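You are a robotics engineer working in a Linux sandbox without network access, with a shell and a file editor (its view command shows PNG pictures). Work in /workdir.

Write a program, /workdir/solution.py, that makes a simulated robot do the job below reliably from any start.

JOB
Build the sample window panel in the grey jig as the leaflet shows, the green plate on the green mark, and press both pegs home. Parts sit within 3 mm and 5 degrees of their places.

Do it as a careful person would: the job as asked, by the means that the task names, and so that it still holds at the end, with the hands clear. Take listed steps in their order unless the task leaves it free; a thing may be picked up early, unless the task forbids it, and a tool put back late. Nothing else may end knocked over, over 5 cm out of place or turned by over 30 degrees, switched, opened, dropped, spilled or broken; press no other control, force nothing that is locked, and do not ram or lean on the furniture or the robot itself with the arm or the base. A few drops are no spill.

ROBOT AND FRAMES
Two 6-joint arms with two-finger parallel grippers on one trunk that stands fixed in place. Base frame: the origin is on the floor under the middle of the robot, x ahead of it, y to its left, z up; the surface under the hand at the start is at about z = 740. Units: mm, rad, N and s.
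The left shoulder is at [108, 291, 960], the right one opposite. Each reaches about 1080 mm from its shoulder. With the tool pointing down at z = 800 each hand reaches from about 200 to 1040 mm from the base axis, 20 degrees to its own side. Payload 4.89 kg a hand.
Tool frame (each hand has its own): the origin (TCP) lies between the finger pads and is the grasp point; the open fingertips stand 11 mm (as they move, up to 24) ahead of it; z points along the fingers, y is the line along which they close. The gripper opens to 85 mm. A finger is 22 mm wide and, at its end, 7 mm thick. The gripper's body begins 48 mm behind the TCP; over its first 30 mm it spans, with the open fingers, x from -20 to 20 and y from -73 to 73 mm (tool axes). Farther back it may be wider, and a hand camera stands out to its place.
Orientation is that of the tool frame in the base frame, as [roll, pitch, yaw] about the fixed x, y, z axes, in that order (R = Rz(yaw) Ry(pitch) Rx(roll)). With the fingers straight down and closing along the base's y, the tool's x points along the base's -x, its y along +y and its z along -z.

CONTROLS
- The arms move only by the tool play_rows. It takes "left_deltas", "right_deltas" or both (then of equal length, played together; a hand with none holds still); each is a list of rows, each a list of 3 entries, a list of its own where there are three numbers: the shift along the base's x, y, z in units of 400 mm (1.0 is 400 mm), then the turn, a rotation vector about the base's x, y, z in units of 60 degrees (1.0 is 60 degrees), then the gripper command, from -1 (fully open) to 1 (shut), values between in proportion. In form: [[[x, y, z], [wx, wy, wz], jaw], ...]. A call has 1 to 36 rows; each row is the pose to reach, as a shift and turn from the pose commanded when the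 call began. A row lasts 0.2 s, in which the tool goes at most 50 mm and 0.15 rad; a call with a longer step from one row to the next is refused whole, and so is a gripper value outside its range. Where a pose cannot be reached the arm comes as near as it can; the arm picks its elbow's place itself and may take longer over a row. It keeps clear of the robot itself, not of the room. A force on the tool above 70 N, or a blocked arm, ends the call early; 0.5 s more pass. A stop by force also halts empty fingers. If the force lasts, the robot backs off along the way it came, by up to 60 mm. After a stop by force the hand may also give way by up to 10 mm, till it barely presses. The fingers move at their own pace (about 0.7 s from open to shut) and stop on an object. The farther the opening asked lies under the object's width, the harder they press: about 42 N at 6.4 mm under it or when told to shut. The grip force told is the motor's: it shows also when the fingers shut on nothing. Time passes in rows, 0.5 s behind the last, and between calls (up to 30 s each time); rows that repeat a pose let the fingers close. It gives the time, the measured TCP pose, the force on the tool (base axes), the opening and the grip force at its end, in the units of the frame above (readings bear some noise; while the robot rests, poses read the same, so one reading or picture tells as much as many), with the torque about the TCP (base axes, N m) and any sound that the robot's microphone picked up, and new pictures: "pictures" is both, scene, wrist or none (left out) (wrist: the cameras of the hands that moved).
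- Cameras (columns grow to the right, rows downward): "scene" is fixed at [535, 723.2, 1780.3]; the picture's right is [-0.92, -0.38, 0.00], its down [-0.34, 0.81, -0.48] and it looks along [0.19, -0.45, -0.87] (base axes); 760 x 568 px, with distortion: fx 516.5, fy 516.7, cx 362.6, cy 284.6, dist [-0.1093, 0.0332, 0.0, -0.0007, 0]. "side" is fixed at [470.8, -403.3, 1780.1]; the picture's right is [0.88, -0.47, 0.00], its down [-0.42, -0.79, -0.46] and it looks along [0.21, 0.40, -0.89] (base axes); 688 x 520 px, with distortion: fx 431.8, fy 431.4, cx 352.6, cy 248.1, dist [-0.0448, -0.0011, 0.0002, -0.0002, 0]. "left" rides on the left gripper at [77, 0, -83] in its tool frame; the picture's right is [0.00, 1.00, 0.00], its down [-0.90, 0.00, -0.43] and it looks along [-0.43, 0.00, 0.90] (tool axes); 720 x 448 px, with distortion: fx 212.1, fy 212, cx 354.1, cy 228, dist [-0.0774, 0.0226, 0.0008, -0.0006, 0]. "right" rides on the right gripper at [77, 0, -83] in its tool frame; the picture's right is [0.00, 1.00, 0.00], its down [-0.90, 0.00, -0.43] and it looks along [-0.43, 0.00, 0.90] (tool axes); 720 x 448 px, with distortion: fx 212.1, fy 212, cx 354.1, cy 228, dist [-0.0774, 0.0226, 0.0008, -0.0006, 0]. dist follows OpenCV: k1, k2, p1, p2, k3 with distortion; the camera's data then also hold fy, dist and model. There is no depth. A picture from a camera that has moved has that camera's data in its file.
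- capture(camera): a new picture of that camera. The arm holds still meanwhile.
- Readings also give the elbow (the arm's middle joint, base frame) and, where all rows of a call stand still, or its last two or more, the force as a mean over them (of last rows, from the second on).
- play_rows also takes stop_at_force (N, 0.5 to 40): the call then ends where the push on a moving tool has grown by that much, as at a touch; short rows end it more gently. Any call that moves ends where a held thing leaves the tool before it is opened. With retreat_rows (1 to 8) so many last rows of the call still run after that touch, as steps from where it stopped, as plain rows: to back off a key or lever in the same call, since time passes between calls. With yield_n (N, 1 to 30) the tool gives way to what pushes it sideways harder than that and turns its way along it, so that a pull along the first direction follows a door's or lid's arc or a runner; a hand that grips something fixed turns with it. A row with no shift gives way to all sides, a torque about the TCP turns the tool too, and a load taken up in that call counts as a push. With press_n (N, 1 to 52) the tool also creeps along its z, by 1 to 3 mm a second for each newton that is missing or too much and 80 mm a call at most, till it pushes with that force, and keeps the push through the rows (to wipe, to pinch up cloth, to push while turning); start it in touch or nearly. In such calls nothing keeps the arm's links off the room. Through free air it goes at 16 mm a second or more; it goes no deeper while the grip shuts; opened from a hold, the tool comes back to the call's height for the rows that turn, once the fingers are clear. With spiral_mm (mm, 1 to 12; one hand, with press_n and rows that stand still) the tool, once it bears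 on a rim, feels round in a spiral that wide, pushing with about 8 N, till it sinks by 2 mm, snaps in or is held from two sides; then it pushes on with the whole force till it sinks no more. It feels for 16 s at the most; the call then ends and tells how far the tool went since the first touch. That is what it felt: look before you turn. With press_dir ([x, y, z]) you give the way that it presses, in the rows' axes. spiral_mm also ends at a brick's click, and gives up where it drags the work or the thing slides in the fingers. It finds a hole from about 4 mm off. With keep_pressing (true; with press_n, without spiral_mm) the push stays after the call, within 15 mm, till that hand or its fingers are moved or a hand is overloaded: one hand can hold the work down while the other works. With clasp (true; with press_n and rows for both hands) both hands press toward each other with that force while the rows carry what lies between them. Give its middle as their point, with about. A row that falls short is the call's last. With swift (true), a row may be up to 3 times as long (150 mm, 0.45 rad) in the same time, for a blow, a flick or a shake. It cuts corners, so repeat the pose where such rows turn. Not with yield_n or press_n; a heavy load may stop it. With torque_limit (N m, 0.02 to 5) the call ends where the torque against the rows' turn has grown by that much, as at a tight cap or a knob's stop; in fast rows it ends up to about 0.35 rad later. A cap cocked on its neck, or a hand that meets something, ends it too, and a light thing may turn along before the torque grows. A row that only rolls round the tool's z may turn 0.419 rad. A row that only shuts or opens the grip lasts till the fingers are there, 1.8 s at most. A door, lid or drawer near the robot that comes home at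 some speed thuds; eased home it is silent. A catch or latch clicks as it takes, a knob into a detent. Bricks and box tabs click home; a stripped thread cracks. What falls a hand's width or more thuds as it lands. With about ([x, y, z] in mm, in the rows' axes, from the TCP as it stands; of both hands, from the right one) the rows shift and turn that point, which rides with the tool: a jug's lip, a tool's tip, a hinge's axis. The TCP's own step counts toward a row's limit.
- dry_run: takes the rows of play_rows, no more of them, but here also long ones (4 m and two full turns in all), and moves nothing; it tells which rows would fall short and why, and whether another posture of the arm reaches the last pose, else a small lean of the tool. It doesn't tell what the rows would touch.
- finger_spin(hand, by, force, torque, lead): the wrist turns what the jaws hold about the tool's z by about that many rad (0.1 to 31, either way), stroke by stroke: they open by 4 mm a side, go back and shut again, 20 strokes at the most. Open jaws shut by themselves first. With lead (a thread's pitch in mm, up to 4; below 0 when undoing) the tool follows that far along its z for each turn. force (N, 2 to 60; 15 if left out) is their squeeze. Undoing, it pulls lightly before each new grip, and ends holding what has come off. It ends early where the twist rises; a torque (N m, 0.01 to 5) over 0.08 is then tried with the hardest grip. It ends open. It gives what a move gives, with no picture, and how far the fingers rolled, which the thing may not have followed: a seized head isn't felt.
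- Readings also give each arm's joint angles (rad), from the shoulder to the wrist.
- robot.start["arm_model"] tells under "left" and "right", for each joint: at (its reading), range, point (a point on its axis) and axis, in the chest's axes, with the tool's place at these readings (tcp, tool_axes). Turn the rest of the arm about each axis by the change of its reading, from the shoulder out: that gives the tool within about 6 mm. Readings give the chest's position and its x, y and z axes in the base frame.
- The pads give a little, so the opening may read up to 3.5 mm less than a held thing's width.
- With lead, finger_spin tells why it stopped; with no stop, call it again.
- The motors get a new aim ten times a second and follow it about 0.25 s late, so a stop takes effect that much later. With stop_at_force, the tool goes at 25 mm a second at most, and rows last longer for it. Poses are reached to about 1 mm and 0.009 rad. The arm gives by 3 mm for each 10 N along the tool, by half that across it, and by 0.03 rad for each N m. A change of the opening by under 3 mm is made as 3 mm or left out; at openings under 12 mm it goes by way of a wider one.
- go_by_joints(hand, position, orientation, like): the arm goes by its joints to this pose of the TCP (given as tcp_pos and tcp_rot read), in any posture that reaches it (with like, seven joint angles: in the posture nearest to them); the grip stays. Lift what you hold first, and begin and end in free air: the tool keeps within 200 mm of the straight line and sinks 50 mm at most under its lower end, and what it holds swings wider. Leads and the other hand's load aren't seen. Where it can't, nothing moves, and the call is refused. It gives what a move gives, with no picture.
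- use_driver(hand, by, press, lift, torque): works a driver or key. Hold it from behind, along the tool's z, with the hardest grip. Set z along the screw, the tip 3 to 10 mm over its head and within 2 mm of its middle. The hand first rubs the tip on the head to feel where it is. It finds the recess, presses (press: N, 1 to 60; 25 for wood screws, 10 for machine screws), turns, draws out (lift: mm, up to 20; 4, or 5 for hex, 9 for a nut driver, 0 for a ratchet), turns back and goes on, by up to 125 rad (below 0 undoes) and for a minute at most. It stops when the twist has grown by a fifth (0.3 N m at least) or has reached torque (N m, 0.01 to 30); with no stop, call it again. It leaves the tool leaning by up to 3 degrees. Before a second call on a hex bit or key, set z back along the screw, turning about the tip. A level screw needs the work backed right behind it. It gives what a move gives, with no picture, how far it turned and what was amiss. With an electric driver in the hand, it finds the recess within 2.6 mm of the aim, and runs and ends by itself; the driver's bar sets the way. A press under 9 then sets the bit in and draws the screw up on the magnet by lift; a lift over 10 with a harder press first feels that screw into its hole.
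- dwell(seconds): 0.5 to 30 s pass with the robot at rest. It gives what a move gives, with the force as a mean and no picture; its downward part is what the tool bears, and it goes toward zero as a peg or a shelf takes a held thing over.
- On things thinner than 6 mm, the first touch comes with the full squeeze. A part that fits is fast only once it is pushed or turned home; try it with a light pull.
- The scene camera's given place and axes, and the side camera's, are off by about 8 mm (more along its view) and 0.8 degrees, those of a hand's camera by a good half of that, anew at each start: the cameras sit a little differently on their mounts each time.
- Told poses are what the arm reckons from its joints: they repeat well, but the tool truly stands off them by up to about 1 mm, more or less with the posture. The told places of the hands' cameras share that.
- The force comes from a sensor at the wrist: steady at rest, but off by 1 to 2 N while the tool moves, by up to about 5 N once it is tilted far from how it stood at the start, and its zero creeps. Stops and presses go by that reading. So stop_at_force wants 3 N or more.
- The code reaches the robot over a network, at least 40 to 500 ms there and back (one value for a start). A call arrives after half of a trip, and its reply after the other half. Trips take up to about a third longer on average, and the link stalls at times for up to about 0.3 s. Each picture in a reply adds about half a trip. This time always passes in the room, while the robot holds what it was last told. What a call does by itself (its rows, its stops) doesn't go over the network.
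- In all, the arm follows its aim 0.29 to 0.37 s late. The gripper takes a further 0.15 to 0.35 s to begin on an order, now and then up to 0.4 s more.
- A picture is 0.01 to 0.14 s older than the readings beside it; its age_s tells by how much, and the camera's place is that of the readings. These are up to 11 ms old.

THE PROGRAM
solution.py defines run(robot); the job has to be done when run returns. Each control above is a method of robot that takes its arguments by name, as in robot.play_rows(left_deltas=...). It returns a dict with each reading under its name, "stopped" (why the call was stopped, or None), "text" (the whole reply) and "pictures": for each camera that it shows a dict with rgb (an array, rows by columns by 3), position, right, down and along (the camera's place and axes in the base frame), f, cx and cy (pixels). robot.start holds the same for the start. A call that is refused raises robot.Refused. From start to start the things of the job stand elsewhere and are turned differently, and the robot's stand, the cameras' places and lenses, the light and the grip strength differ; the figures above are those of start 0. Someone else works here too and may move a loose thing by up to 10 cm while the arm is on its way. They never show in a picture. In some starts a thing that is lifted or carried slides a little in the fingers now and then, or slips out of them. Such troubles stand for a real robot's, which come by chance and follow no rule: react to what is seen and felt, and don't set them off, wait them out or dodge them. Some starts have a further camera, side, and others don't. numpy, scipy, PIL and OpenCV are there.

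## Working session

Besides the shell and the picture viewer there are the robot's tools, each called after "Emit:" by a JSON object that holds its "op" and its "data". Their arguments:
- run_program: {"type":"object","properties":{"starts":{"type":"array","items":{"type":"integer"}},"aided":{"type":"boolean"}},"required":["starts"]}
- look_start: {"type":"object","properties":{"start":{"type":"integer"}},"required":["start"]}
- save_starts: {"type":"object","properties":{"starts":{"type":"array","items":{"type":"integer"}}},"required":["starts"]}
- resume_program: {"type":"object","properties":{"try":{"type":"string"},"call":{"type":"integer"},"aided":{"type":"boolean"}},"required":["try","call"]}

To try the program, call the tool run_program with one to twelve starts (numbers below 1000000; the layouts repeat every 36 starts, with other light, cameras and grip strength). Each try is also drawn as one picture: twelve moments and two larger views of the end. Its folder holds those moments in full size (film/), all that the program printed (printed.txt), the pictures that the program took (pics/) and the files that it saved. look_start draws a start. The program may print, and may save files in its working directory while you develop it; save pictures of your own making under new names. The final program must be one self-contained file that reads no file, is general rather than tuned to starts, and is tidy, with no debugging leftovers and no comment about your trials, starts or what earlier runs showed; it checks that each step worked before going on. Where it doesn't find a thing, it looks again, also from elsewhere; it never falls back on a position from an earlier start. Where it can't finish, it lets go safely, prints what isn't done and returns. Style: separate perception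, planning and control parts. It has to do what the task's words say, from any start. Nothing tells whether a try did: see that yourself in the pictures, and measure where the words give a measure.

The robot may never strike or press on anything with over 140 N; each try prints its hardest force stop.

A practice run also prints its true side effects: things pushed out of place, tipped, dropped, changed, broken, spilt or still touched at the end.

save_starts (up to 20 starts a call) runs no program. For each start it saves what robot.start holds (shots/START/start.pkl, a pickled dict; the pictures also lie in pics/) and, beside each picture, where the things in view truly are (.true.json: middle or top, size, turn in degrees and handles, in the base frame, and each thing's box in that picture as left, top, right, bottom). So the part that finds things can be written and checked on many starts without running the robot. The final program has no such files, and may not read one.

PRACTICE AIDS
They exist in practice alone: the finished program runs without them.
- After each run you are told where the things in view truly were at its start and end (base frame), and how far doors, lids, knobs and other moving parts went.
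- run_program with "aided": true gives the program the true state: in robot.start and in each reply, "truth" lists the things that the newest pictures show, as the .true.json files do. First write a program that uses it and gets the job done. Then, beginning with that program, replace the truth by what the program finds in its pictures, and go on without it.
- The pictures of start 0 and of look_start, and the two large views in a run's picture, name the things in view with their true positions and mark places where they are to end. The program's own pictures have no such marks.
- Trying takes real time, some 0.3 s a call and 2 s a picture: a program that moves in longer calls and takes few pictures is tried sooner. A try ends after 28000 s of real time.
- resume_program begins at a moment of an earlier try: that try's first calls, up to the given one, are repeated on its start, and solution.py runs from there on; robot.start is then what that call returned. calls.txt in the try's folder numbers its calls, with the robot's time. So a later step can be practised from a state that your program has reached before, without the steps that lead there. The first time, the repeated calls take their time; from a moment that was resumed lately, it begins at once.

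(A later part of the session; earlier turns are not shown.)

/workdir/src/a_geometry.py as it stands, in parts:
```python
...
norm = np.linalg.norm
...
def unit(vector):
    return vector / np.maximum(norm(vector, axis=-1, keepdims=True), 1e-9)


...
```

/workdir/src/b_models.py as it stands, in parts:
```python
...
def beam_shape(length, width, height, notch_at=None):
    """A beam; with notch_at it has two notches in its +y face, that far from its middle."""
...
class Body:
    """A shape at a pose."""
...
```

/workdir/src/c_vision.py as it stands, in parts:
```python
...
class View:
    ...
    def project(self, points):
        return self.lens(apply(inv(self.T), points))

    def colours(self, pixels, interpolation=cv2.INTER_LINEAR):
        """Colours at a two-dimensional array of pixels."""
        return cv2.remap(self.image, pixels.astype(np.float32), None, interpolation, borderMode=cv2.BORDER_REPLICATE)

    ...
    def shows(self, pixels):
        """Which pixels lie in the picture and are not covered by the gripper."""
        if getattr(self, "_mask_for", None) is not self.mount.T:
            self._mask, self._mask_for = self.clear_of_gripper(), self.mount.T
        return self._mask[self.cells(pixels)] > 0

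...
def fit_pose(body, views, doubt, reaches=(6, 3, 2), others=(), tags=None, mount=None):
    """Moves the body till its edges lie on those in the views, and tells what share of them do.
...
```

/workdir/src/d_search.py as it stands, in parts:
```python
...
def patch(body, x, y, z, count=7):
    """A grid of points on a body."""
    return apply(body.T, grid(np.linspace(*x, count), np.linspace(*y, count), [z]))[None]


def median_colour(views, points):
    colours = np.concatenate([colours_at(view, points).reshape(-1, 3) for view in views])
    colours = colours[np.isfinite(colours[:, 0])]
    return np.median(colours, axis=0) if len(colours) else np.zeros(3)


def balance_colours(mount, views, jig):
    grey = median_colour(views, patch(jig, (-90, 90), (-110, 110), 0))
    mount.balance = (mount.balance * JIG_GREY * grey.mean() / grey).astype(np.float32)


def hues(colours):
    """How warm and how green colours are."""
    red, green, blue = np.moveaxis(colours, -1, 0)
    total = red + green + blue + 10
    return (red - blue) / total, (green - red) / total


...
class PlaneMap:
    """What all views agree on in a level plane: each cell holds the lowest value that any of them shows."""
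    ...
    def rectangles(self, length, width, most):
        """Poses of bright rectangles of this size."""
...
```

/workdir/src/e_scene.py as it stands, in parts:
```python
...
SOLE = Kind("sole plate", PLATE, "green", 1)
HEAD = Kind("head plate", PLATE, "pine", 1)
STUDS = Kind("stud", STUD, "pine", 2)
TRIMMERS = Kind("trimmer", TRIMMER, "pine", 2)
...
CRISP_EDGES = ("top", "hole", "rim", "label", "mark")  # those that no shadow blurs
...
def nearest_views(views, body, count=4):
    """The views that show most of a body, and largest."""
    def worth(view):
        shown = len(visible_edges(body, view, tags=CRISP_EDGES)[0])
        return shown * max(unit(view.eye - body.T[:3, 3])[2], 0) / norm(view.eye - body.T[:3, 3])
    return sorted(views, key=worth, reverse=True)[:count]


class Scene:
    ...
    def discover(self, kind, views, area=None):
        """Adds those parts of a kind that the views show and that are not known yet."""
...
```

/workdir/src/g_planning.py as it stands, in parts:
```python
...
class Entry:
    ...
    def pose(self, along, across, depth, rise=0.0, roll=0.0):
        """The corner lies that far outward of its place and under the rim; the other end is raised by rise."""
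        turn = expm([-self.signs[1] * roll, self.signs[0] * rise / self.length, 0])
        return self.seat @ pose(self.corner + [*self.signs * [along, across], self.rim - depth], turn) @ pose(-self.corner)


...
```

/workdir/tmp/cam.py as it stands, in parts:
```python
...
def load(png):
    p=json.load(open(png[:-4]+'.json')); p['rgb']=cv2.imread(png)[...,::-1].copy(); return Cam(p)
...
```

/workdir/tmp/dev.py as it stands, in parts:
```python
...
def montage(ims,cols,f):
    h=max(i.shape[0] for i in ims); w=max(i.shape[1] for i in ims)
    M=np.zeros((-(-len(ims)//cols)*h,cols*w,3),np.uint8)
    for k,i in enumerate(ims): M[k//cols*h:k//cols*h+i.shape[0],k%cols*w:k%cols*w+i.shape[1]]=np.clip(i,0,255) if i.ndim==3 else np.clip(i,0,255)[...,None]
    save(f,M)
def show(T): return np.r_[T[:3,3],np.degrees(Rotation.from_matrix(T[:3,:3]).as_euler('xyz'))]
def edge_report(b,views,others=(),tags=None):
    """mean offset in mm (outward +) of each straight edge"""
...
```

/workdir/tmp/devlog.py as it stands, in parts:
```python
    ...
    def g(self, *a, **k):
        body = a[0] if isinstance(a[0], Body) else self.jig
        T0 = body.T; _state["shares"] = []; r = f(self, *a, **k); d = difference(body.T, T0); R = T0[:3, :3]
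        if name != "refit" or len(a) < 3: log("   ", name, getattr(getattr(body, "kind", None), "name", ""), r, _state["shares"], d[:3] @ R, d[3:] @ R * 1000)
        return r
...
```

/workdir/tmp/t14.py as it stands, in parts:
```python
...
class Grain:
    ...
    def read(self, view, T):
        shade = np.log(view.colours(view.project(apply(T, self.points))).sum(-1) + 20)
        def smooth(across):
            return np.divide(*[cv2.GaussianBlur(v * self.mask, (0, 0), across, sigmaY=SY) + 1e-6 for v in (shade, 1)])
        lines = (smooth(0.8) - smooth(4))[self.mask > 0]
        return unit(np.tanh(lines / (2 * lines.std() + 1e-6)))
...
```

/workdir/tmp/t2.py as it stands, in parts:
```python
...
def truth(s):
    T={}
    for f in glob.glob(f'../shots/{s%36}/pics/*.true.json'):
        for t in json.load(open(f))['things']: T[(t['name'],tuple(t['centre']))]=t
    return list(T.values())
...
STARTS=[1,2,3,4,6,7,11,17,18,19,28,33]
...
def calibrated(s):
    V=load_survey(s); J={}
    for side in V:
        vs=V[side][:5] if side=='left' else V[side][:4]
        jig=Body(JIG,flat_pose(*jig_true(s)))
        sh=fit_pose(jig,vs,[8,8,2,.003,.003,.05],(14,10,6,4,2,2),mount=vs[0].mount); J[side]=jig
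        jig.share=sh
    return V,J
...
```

```bash
cd /workdir/tmp; cat t2.py | head -40; python3 - <<'EOF'
import json,glob,numpy as np
for s in range(36):
    T={}
    for f in glob.glob(f'/workdir/shots/{s}/**/*.true.json',recursive=True)+glob.glob(f'/workdir/shots/{s}/*.true.json'):
        d=json.load(open(f)); d=d if isinstance(d,list) else d.get('things',d)
        for t in d: T[(t['name'],tuple(t.get('centre',t.get('top'))))]=t
    P=[t for k,t in T.items() if 'peg' in k[0]]
    B=[t for k,t in T.items() if 'board' in k[0]]
    if s==0: print(set(k[0] for k in T)); print(P[0])
    print(s,'J',np.array(B[0]['centre'][:2])+[-45,330] if B else None,[(t['centre'],t['yaw'],int(np.hypot(t['centre'][0]-60,t['centre'][1]-420))) for t in P])
EOF
```

```text
exec(open('dev.py').read())
import re
def truth(s):
    T={}
    for f in glob.glob(f'../shots/{s%36}/pics/*.true.json'):
        for t in json.load(open(f))['things']: T[(t['name'],tuple(t['centre']))]=t
    return list(T.values())
def jig_true(s):
    b=[t for t in truth(s) if t['name']=='sheathing board'][0]['centre']; return np.array([b[0]-45,b[1]+330,758.])
STARTS=[1,2,3,4,6,7,11,17,18,19,28,33]
def load_survey(s):
    out={}
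    for side in('left','right'):
        M=Mount(); out[side]=[loadview(f,M) for f in sorted(glob.glob(f'../runs/007_start{s}/pics/*_{side}.png')) if '/000_' not in f]
    return out
def calibrated(s):
    V=load_survey(s); J={}
    for side in V:
        vs=V[side][:5] if side=='left' else V[side][:4]
        jig=Body(JIG,flat_pose(*jig_true(s)))
        sh=fit_pose(jig,vs,[8,8,2,.003,.003,.05],(14,10,6,4,2,2),mount=vs[0].mount); J[side]=jig
        jig.share=sh
    return V,J
if __name__=='__main__':
  ims=[]
  for s in STARTS:
    V,J=calibrated(s)
    for side in V: print(s,side,'%.2f'%J[side].share,show(J[side].T)-np.r_[jig_true(s),0,0,0],show(V[side][0].mount.T))
    if s in(1,7,18):
        j=jig_true(s); xs=np.arange(j[0]+480,j[0]-350,-2.5); ys=np.arange(j[1]+720,j[1]-720,-2.5)
        P=np.stack(np.broadcast_arrays(xs[:,None],ys[None,:],803.),-1); S=[]
        for v in V['left']+V['right']:
            uv=v.project(P); c=v.colours(uv); ok=v.shows(uv)&(unit(v.eye-P)[...,2]>0.55); c[~ok]=np.nan; S.append(c)
        S=np.array(S)
        ims+=[np.nan_to_num(np.nanmean(S,0)),np.nan_to_num(np.nanmin(S,0)),np.isfinite(S[...,0]).sum(0)*30.]
  montage(ims,3,'a.png')
{'oak peg', 'sole plate', 'wall stud', 'head plate', 'window trimmer', 'sheathing board', 'insulation block'}
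{'name': 'oak peg', 'centre': [812.0, 697.0, 749.0], 'size': [21.0, 21.0, 41.0], 'yaw': 45.0, 'tilt': 80, 'foot_top_z': [733.0, 765.0]}
0 J [730. 160.] [([812.0, 697.0, 749.0], 45.0, 801), ([864.0, 680.0, 749.0], -168.0, 844)]
1 J [630. 110.] [([889.0, 606.0, 749.0], 46.0, 849), ([618.0, 676.0, 749.0], 35.0, 613)]
2 J [730.  60.] [([665.0, 575.0, 749.0], 38.0, 624), ([772.0, 619.0, 749.0], -163.0, 739)]
3 J [680. -40.] [([840.0, 493.0, 749.0], 53.0, 783), ([874.0, 219.0, 749.0], -152.0, 838)]
4 J [680.  60.] [([548.0, 508.0, 749.0], -24.0, 495), ([928.0, 340.0, 749.0], 131.0, 871)]
5 J [680. 110.] [([758.0, 655.0, 749.0], 118.0, 736), ([746.0, 506.0, 749.0], 46.0, 691)]
6 J [630.  10.] [([942.0, 370.0, 749.0], -173.0, 883), ([838.0, 516.0, 749.0], 95.0, 783)]
7 J [680.  10.] [([683.0, 320.0, 749.0], -29.0, 630), ([888.0, 283.0, 749.0], 164.0, 839)]
8 J [630.  60.] [([740.0, 541.0, 749.0], 78.0, 690), ([855.0, 348.0, 749.0], 117.0, 798)]
9 J [680. -40.] [([893.0, 269.0, 749.0], 17.0, 846), ([821.0, 360.0, 749.0], 110.0, 763)]
10 J [730. 160.] [([956.0, 416.0, 749.0], 5.0, 896), ([886.0, 668.0, 749.0], -122.0, 862)]
11 J [730.  10.] [([923.0, 579.0, 749.0], 16.0, 877), ([766.0, 437.0, 749.0], 70.0, 706)]
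12 J [680.  60.] [([976.0, 466.0, 749.0], 80.0, 917), ([813.0, 596.0, 749.0], -139.0, 773)]
13 J [630. -40.] [([958.0, 369.0, 749.0], -35.0, 899), ([937.0, 437.0, 749.0], -78.0, 877)]
14 J [680. 160.] [([727.0, 711.0, 749.0], -2.0, 727), ([890.0, 712.0, 749.0], 86.0, 879)]
15 J [730.  60.] [([705.0, 376.0, 749.0], 145.0, 646), ([874.0, 616.0, 749.0], -50.0, 837)]
16 J [630.  10.] [([777.0, 520.0, 749.0], -128.0, 723), ([926.0, 407.0, 749.0], 69.0, 866)]
17 J [630.  60.] [([958.0, 448.0, 749.0], -19.0, 898), ([670.0, 597.0, 749.0], 126.0, 635)]
18 J [780. 110.] [([936.0, 370.0, 749.0], 27.0, 877), ([872.0, 357.0, 749.0], 87.0, 814)]
19 J [680. 160.] [([1044.0, 444.0, 749.0], 101.0, 984), ([879.0, 713.0, 749.0], 125.0, 869)]
20 J [680. 110.] [([988.0, 455.0, 749.0], -38.0, 928), ([788.0, 573.0, 749.0], -49.0, 743)]
21 J [730.  10.] [([962.0, 156.0, 749.0], 129.0, 939), ([938.0, 555.0, 749.0], 98.0, 888)]
22 J [730. 160.] [([918.0, 648.0, 749.0], 21.0, 887), ([1088.0, 535.0, 749.0], -141.0, 1034)]
23 J [680. 160.] [([566.0, 723.0, 749.0], 93.0, 589), ([893.0, 441.0, 749.0], -7.0, 833)]
24 J [680. 110.] [([784.0, 507.0, 749.0], 57.0, 729), ([710.0, 648.0, 749.0], -85.0, 688)]
25 J [730. 110.] [([767.0, 512.0, 749.0], -6.0, 712), ([1028.0, 478.0, 749.0], 103.0, 969)]
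26 J [630. 160.] [([705.0, 547.0, 749.0], 101.0, 657), ([875.0, 652.0, 749.0], -41.0, 847)]
27 J [630. 110.] [([766.0, 655.0, 749.0], 146.0, 744), ([904.0, 601.0, 749.0], 137.0, 863)]
28 J [730.  60.] [([1090.0, 370.0, 749.0], 57.0, 1031), ([747.0, 577.0, 749.0], -108.0, 704)]
29 J [730. 110.] [([952.0, 368.0, 749.0], 27.0, 893), ([967.0, 618.0, 749.0], 20.0, 928)]
30 J [680.  10.] [([682.0, 554.0, 749.0], 111.0, 636), ([953.0, 419.0, 749.0], 151.0, 893)]
31 J [680.  60.] [([836.0, 590.0, 749.0], 1.0, 794), ([954.0, 483.0, 749.0], -58.0, 896)]
32 J [680. 160.] [([995.0, 438.0, 749.0], 114.0, 935), ([952.0, 546.0, 749.0], 24.0, 900)]
33 J [780. -40.] [([849.0, 497.0, 749.0], 85.0, 792), ([959.0, 284.0, 749.0], 105.0, 909)]
34 J [730.  60.] [([1028.0, 365.0, 749.0], -105.0, 969), ([1064.0, 540.0, 749.0], 115.0, 1011)]
35 J [730.  60.] [([963.0, 558.0, 749.0], -19.0, 913), ([701.0, 647.0, 749.0], 87.0, 680)]
```

```bash
cd /workdir/tmp; cat > p1.py <<'EOF'
__name__='x'; exec(open('t2.py').read())
ims=[]
for s in STARTS:
    V,J=calibrated(s); vs=V['left']; balance_colours(vs[0].mount,vs[:5],J['left'])
    for t in truth(s):
        if 'peg' not in t['name']: continue
        c=np.array(t['centre']); ok=[v for v in vs if v.shows(v.project(c[None]))[0]]
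        ok.sort(key=lambda v:norm(v.eye-c)/max(unit(v.eye-c)[2],.1)**2)
        for v in ok[:2]:
            xs=np.arange(50,-50,-.625); P=c+np.stack(np.broadcast_arrays(xs[:,None],xs[None,:],0),-1)
            im=np.ascontiguousarray(np.clip(v.colours(v.project(P))*v.mount.balance,0,255).astype(np.uint8)); cv2.putText(im,'%d %d'%(s,t['yaw']),(2,12),0,.45,(255,255,0),1); ims.append(im)
montage(ims,8,'a.png')
EOF
python3 p1.py
```

```text
(no output)
```

View /workdir/tmp/a.png

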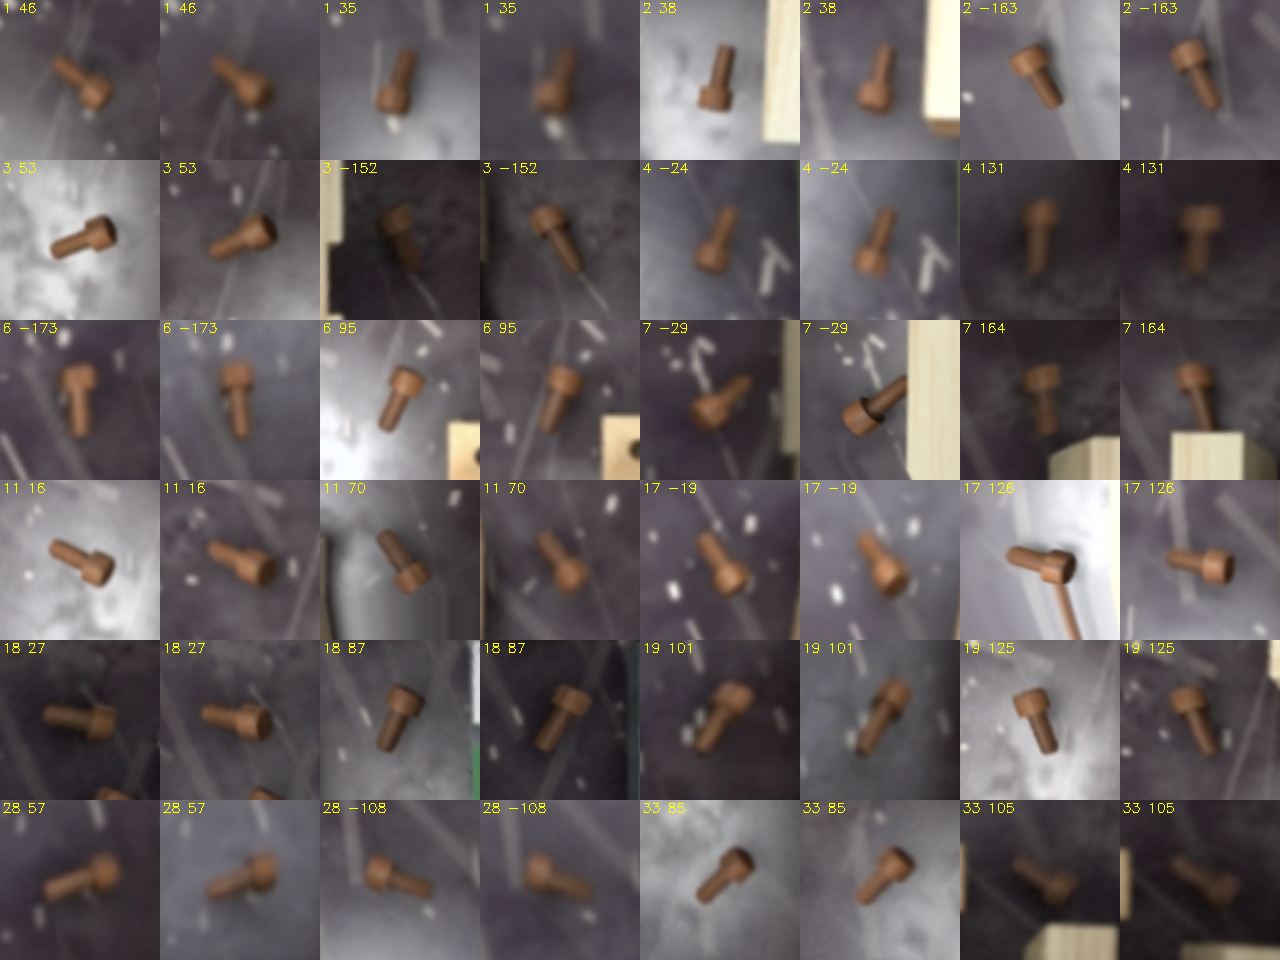

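```bash
cd /workdir/tmp; ls ../runs/009_start3/pics | tail -8; ls ../runs/008_start3/pics | tail -5; ls ../runs/009_start3/film; tail -12 ../runs/009_start3/printed.txt; cat > p2.py <<'EOF'
__name__='x'; exec(open('t2.py').read())
ims=[]
for s in STARTS:
    V,J=calibrated(s); vs=V['left']; balance_colours(vs[0].mount,vs[:5],J['left'])
    sc=Scene(J['left'])
    for k in (STUDS,SOLE,HEAD,TRIMMERS): sc.discover(k,vs)
    pl=PlaneMap(vs,770,sc.bench,woodiness,sc.parts); g=pl.rectangles(100,40,3)
    for T in g[:1]:
        b=Body(beam_shape(100,40,30),T@pose(-Z*15)); near=nearest_views(vs,b)
        sh=fit_pose(b,near,[10,10,5,.003,.003,.1],(6,3,3,2),sc.bodies,CRISP_EDGES); c=median_colour(near,patch(b,(-8,8),(-8,8),15))
        print(s,'%.2f'%sh,show(b.T),c,np.array(hues(c)),len(g))
        if s in (1,7): edge_report(b,near,sc.bodies,CRISP_EDGES)
        v=near[0]; xs=np.arange(80,-80,-.5); P=b.T[:3,3]+np.stack(np.broadcast_arrays(xs[:,None],xs[None,:],15),-1)
        ims.append(v.colours(v.project(P))*v.mount.balance)
montage(ims,4,'a.png')
EOF
python3 p2.py
```

```text
080_left.json
080_left.png
082_left.json
082_left.png
085_left.json
085_left.png
087_left.json
087_left.png
041_left.png
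044_left.json
044_left.png
047_left.json
047_left.png
00_0s.png
01_17s.png
02_26s.png
03_41s.png
04_59s.png
05_73s.png
06_104s.png
07_117s.png
08_129s.png
09_144s.png
10_156s.png
11_172s.png
[47]    after entry False off(part axes) [-0.3  0.1 17.6] mrad [-1.1  1.5 -2.5] [-0.2 -0.2  0.3] [0.02, -0.09, 0.0]
[48]    after descent False off(part axes) [-0.9 -0.1  0.9] mrad [-2.1  6.5 -1.6] [0.1 1.8 9.2] [0.07, -0.25, 0.04]
[51]     refit_assembly  True [0.96] [ 0.4 -0.2 -0.1] [ 0.8  0.6 -1.8]
[51]     refit_seated sole plate True [0.94] [0.4 0.1 0.8] [ 0.1 -4.3 -0.2]
[51]    seated at [-0.4, 160.9, 32.28, 0.0, -0.25, 179.99]
[54]     refit head plate True [0.99, 0.75] [-0.3  2.1  1.6] [ 0.  -0.8 -1.5]
[54] move head plate L c0.0 (s0 p0 r0 d28) [623.82, 422.8, 769.36, 0.25, -0.06, 172.33]
[56]     refit head plate True [0.93, 0.68] [-0.2  0.2  0.1] [-0.  -0.1  0.2]
[58]    gripped 38.1 26.7 [ 1.  -0.5  0.1]
[60] STOP stopped in row 5 (left hand): the held thing left the tool; the commanded pose is now the measured one
Trying again: the left arm was stopped: stopped in row 5 (left hand): the held thing left the tool; the commanded pose is now the measured one
Not done: the head plate was not found again
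1 1.00 [804.45 534.27 751.61  -0.02  -0.01  90.02] [206.83 180.27 140.11] [ 0.12 -0.05] 3
   top 15 x -50.0 -1 0 n 36 out 0.37 sd 0.50
   top 15 x 50.0 1 0 n 40 out 0.12 sd 0.21
   top 15 y -20.0 -1 0 n 100 out 0.58 sd 0.54
   top 15 y 20.0 1 0 n 99 out 0.23 sd 0.39
2 1.00 [906.14 484.9  751.27  -0.01  -0.    89.89] [225.75 198.68 154.96] [ 0.12 -0.05] 3
3 1.00 [854.65 384.03 750.48  -0.    -0.02  90.16] [201.64 175.98 135.74] [ 0.13 -0.05] 3
4 0.99 [855.11 486.02 752.39  -0.01  -0.04  90.02] [207.94 182.69 143.09] [ 0.12 -0.05] 3
6 1.00 [804.32 436.17 751.35   0.    -0.02  90.01] [229.78 204.22 159.7 ] [ 0.12 -0.04] 3
7 0.99 [854.74 433.21 752.18   0.    -0.03  89.87] [218.22 194.17 151.07] [ 0.12 -0.04] 3
   top 15 x -50.0 -1 0 n 40 out -0.02 sd 0.37
   top 15 x 50.0 1 0 n 40 out -0.09 sd 0.67
   top 15 y -20.0 -1 0 n 100 out 0.03 sd 0.51
   top 15 y 20.0 1 0 n 100 out -0.02 sd 0.23
11 1.00 [905.28 435.17 751.25  -0.01  -0.01  89.93] [233.   203.33 159.56] [ 0.12 -0.05] 3
17 1.00 [803.87 485.17 751.36   0.    -0.01  89.98] [252.93 227.02 178.87] [ 0.11 -0.04] 3
18 1.00 [954.82 537.21 752.27   0.01  -0.    89.98] [210.16 182.83 140.22] [ 0.13 -0.05] 3
19 0.99 [854.29 585.21 751.15  -0.     0.02  89.94] [201.94 173.87 134.37] [ 0.13 -0.05] 3
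28 1.00 [904.8  485.13 750.07  -0.01  -0.02  90.01] [212.64 186.52 146.46] [ 0.12 -0.05] 3
33 1.00 [955.75 384.15 750.83  -0.02  -0.02  89.76] [183.48 157.94 121.35] [ 0.13 -0.05] 3
```

View /workdir/tmp/a.png

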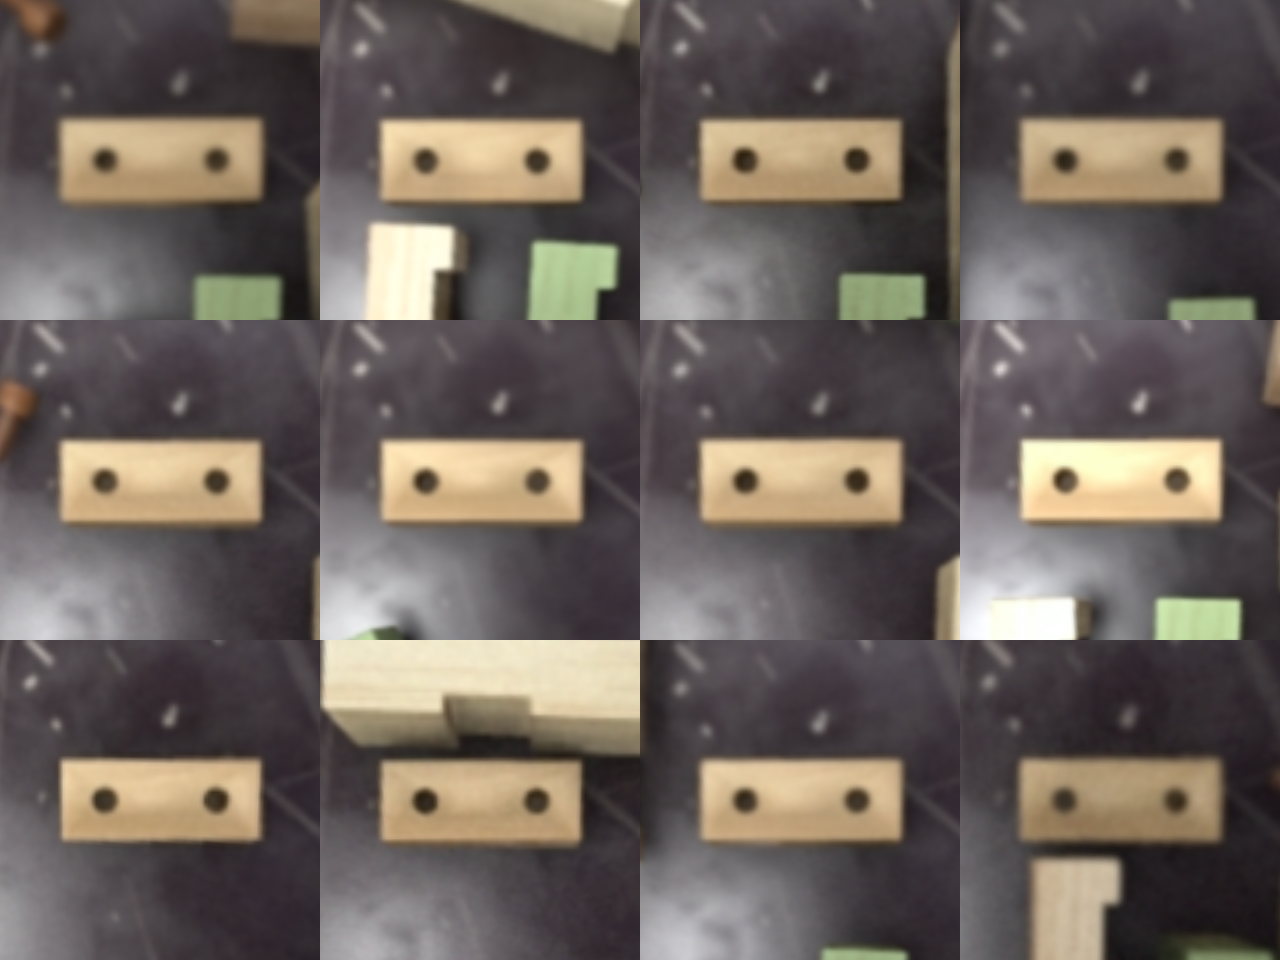

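```bash
cd /workdir/tmp; python3 - <<'EOF'
exec(open('dev.py').read())
F=sorted(glob.glob('../runs/009_start3/pics/*_left.png'))[-4:]+sorted(glob.glob('../runs/010_start12/pics/*_left.png'))[-2:]; print(F)
montage([cv2.imread(f)[...,::-1] for f in F],2,'a.png')
EOF
```

```text
['../runs/009_start3/pics/080_left.png', '../runs/009_start3/pics/082_left.png', '../runs/009_start3/pics/085_left.png', '../runs/009_start3/pics/087_left.png', '../runs/010_start12/pics/147_left.png', '../runs/010_start12/pics/149_left.png']
```

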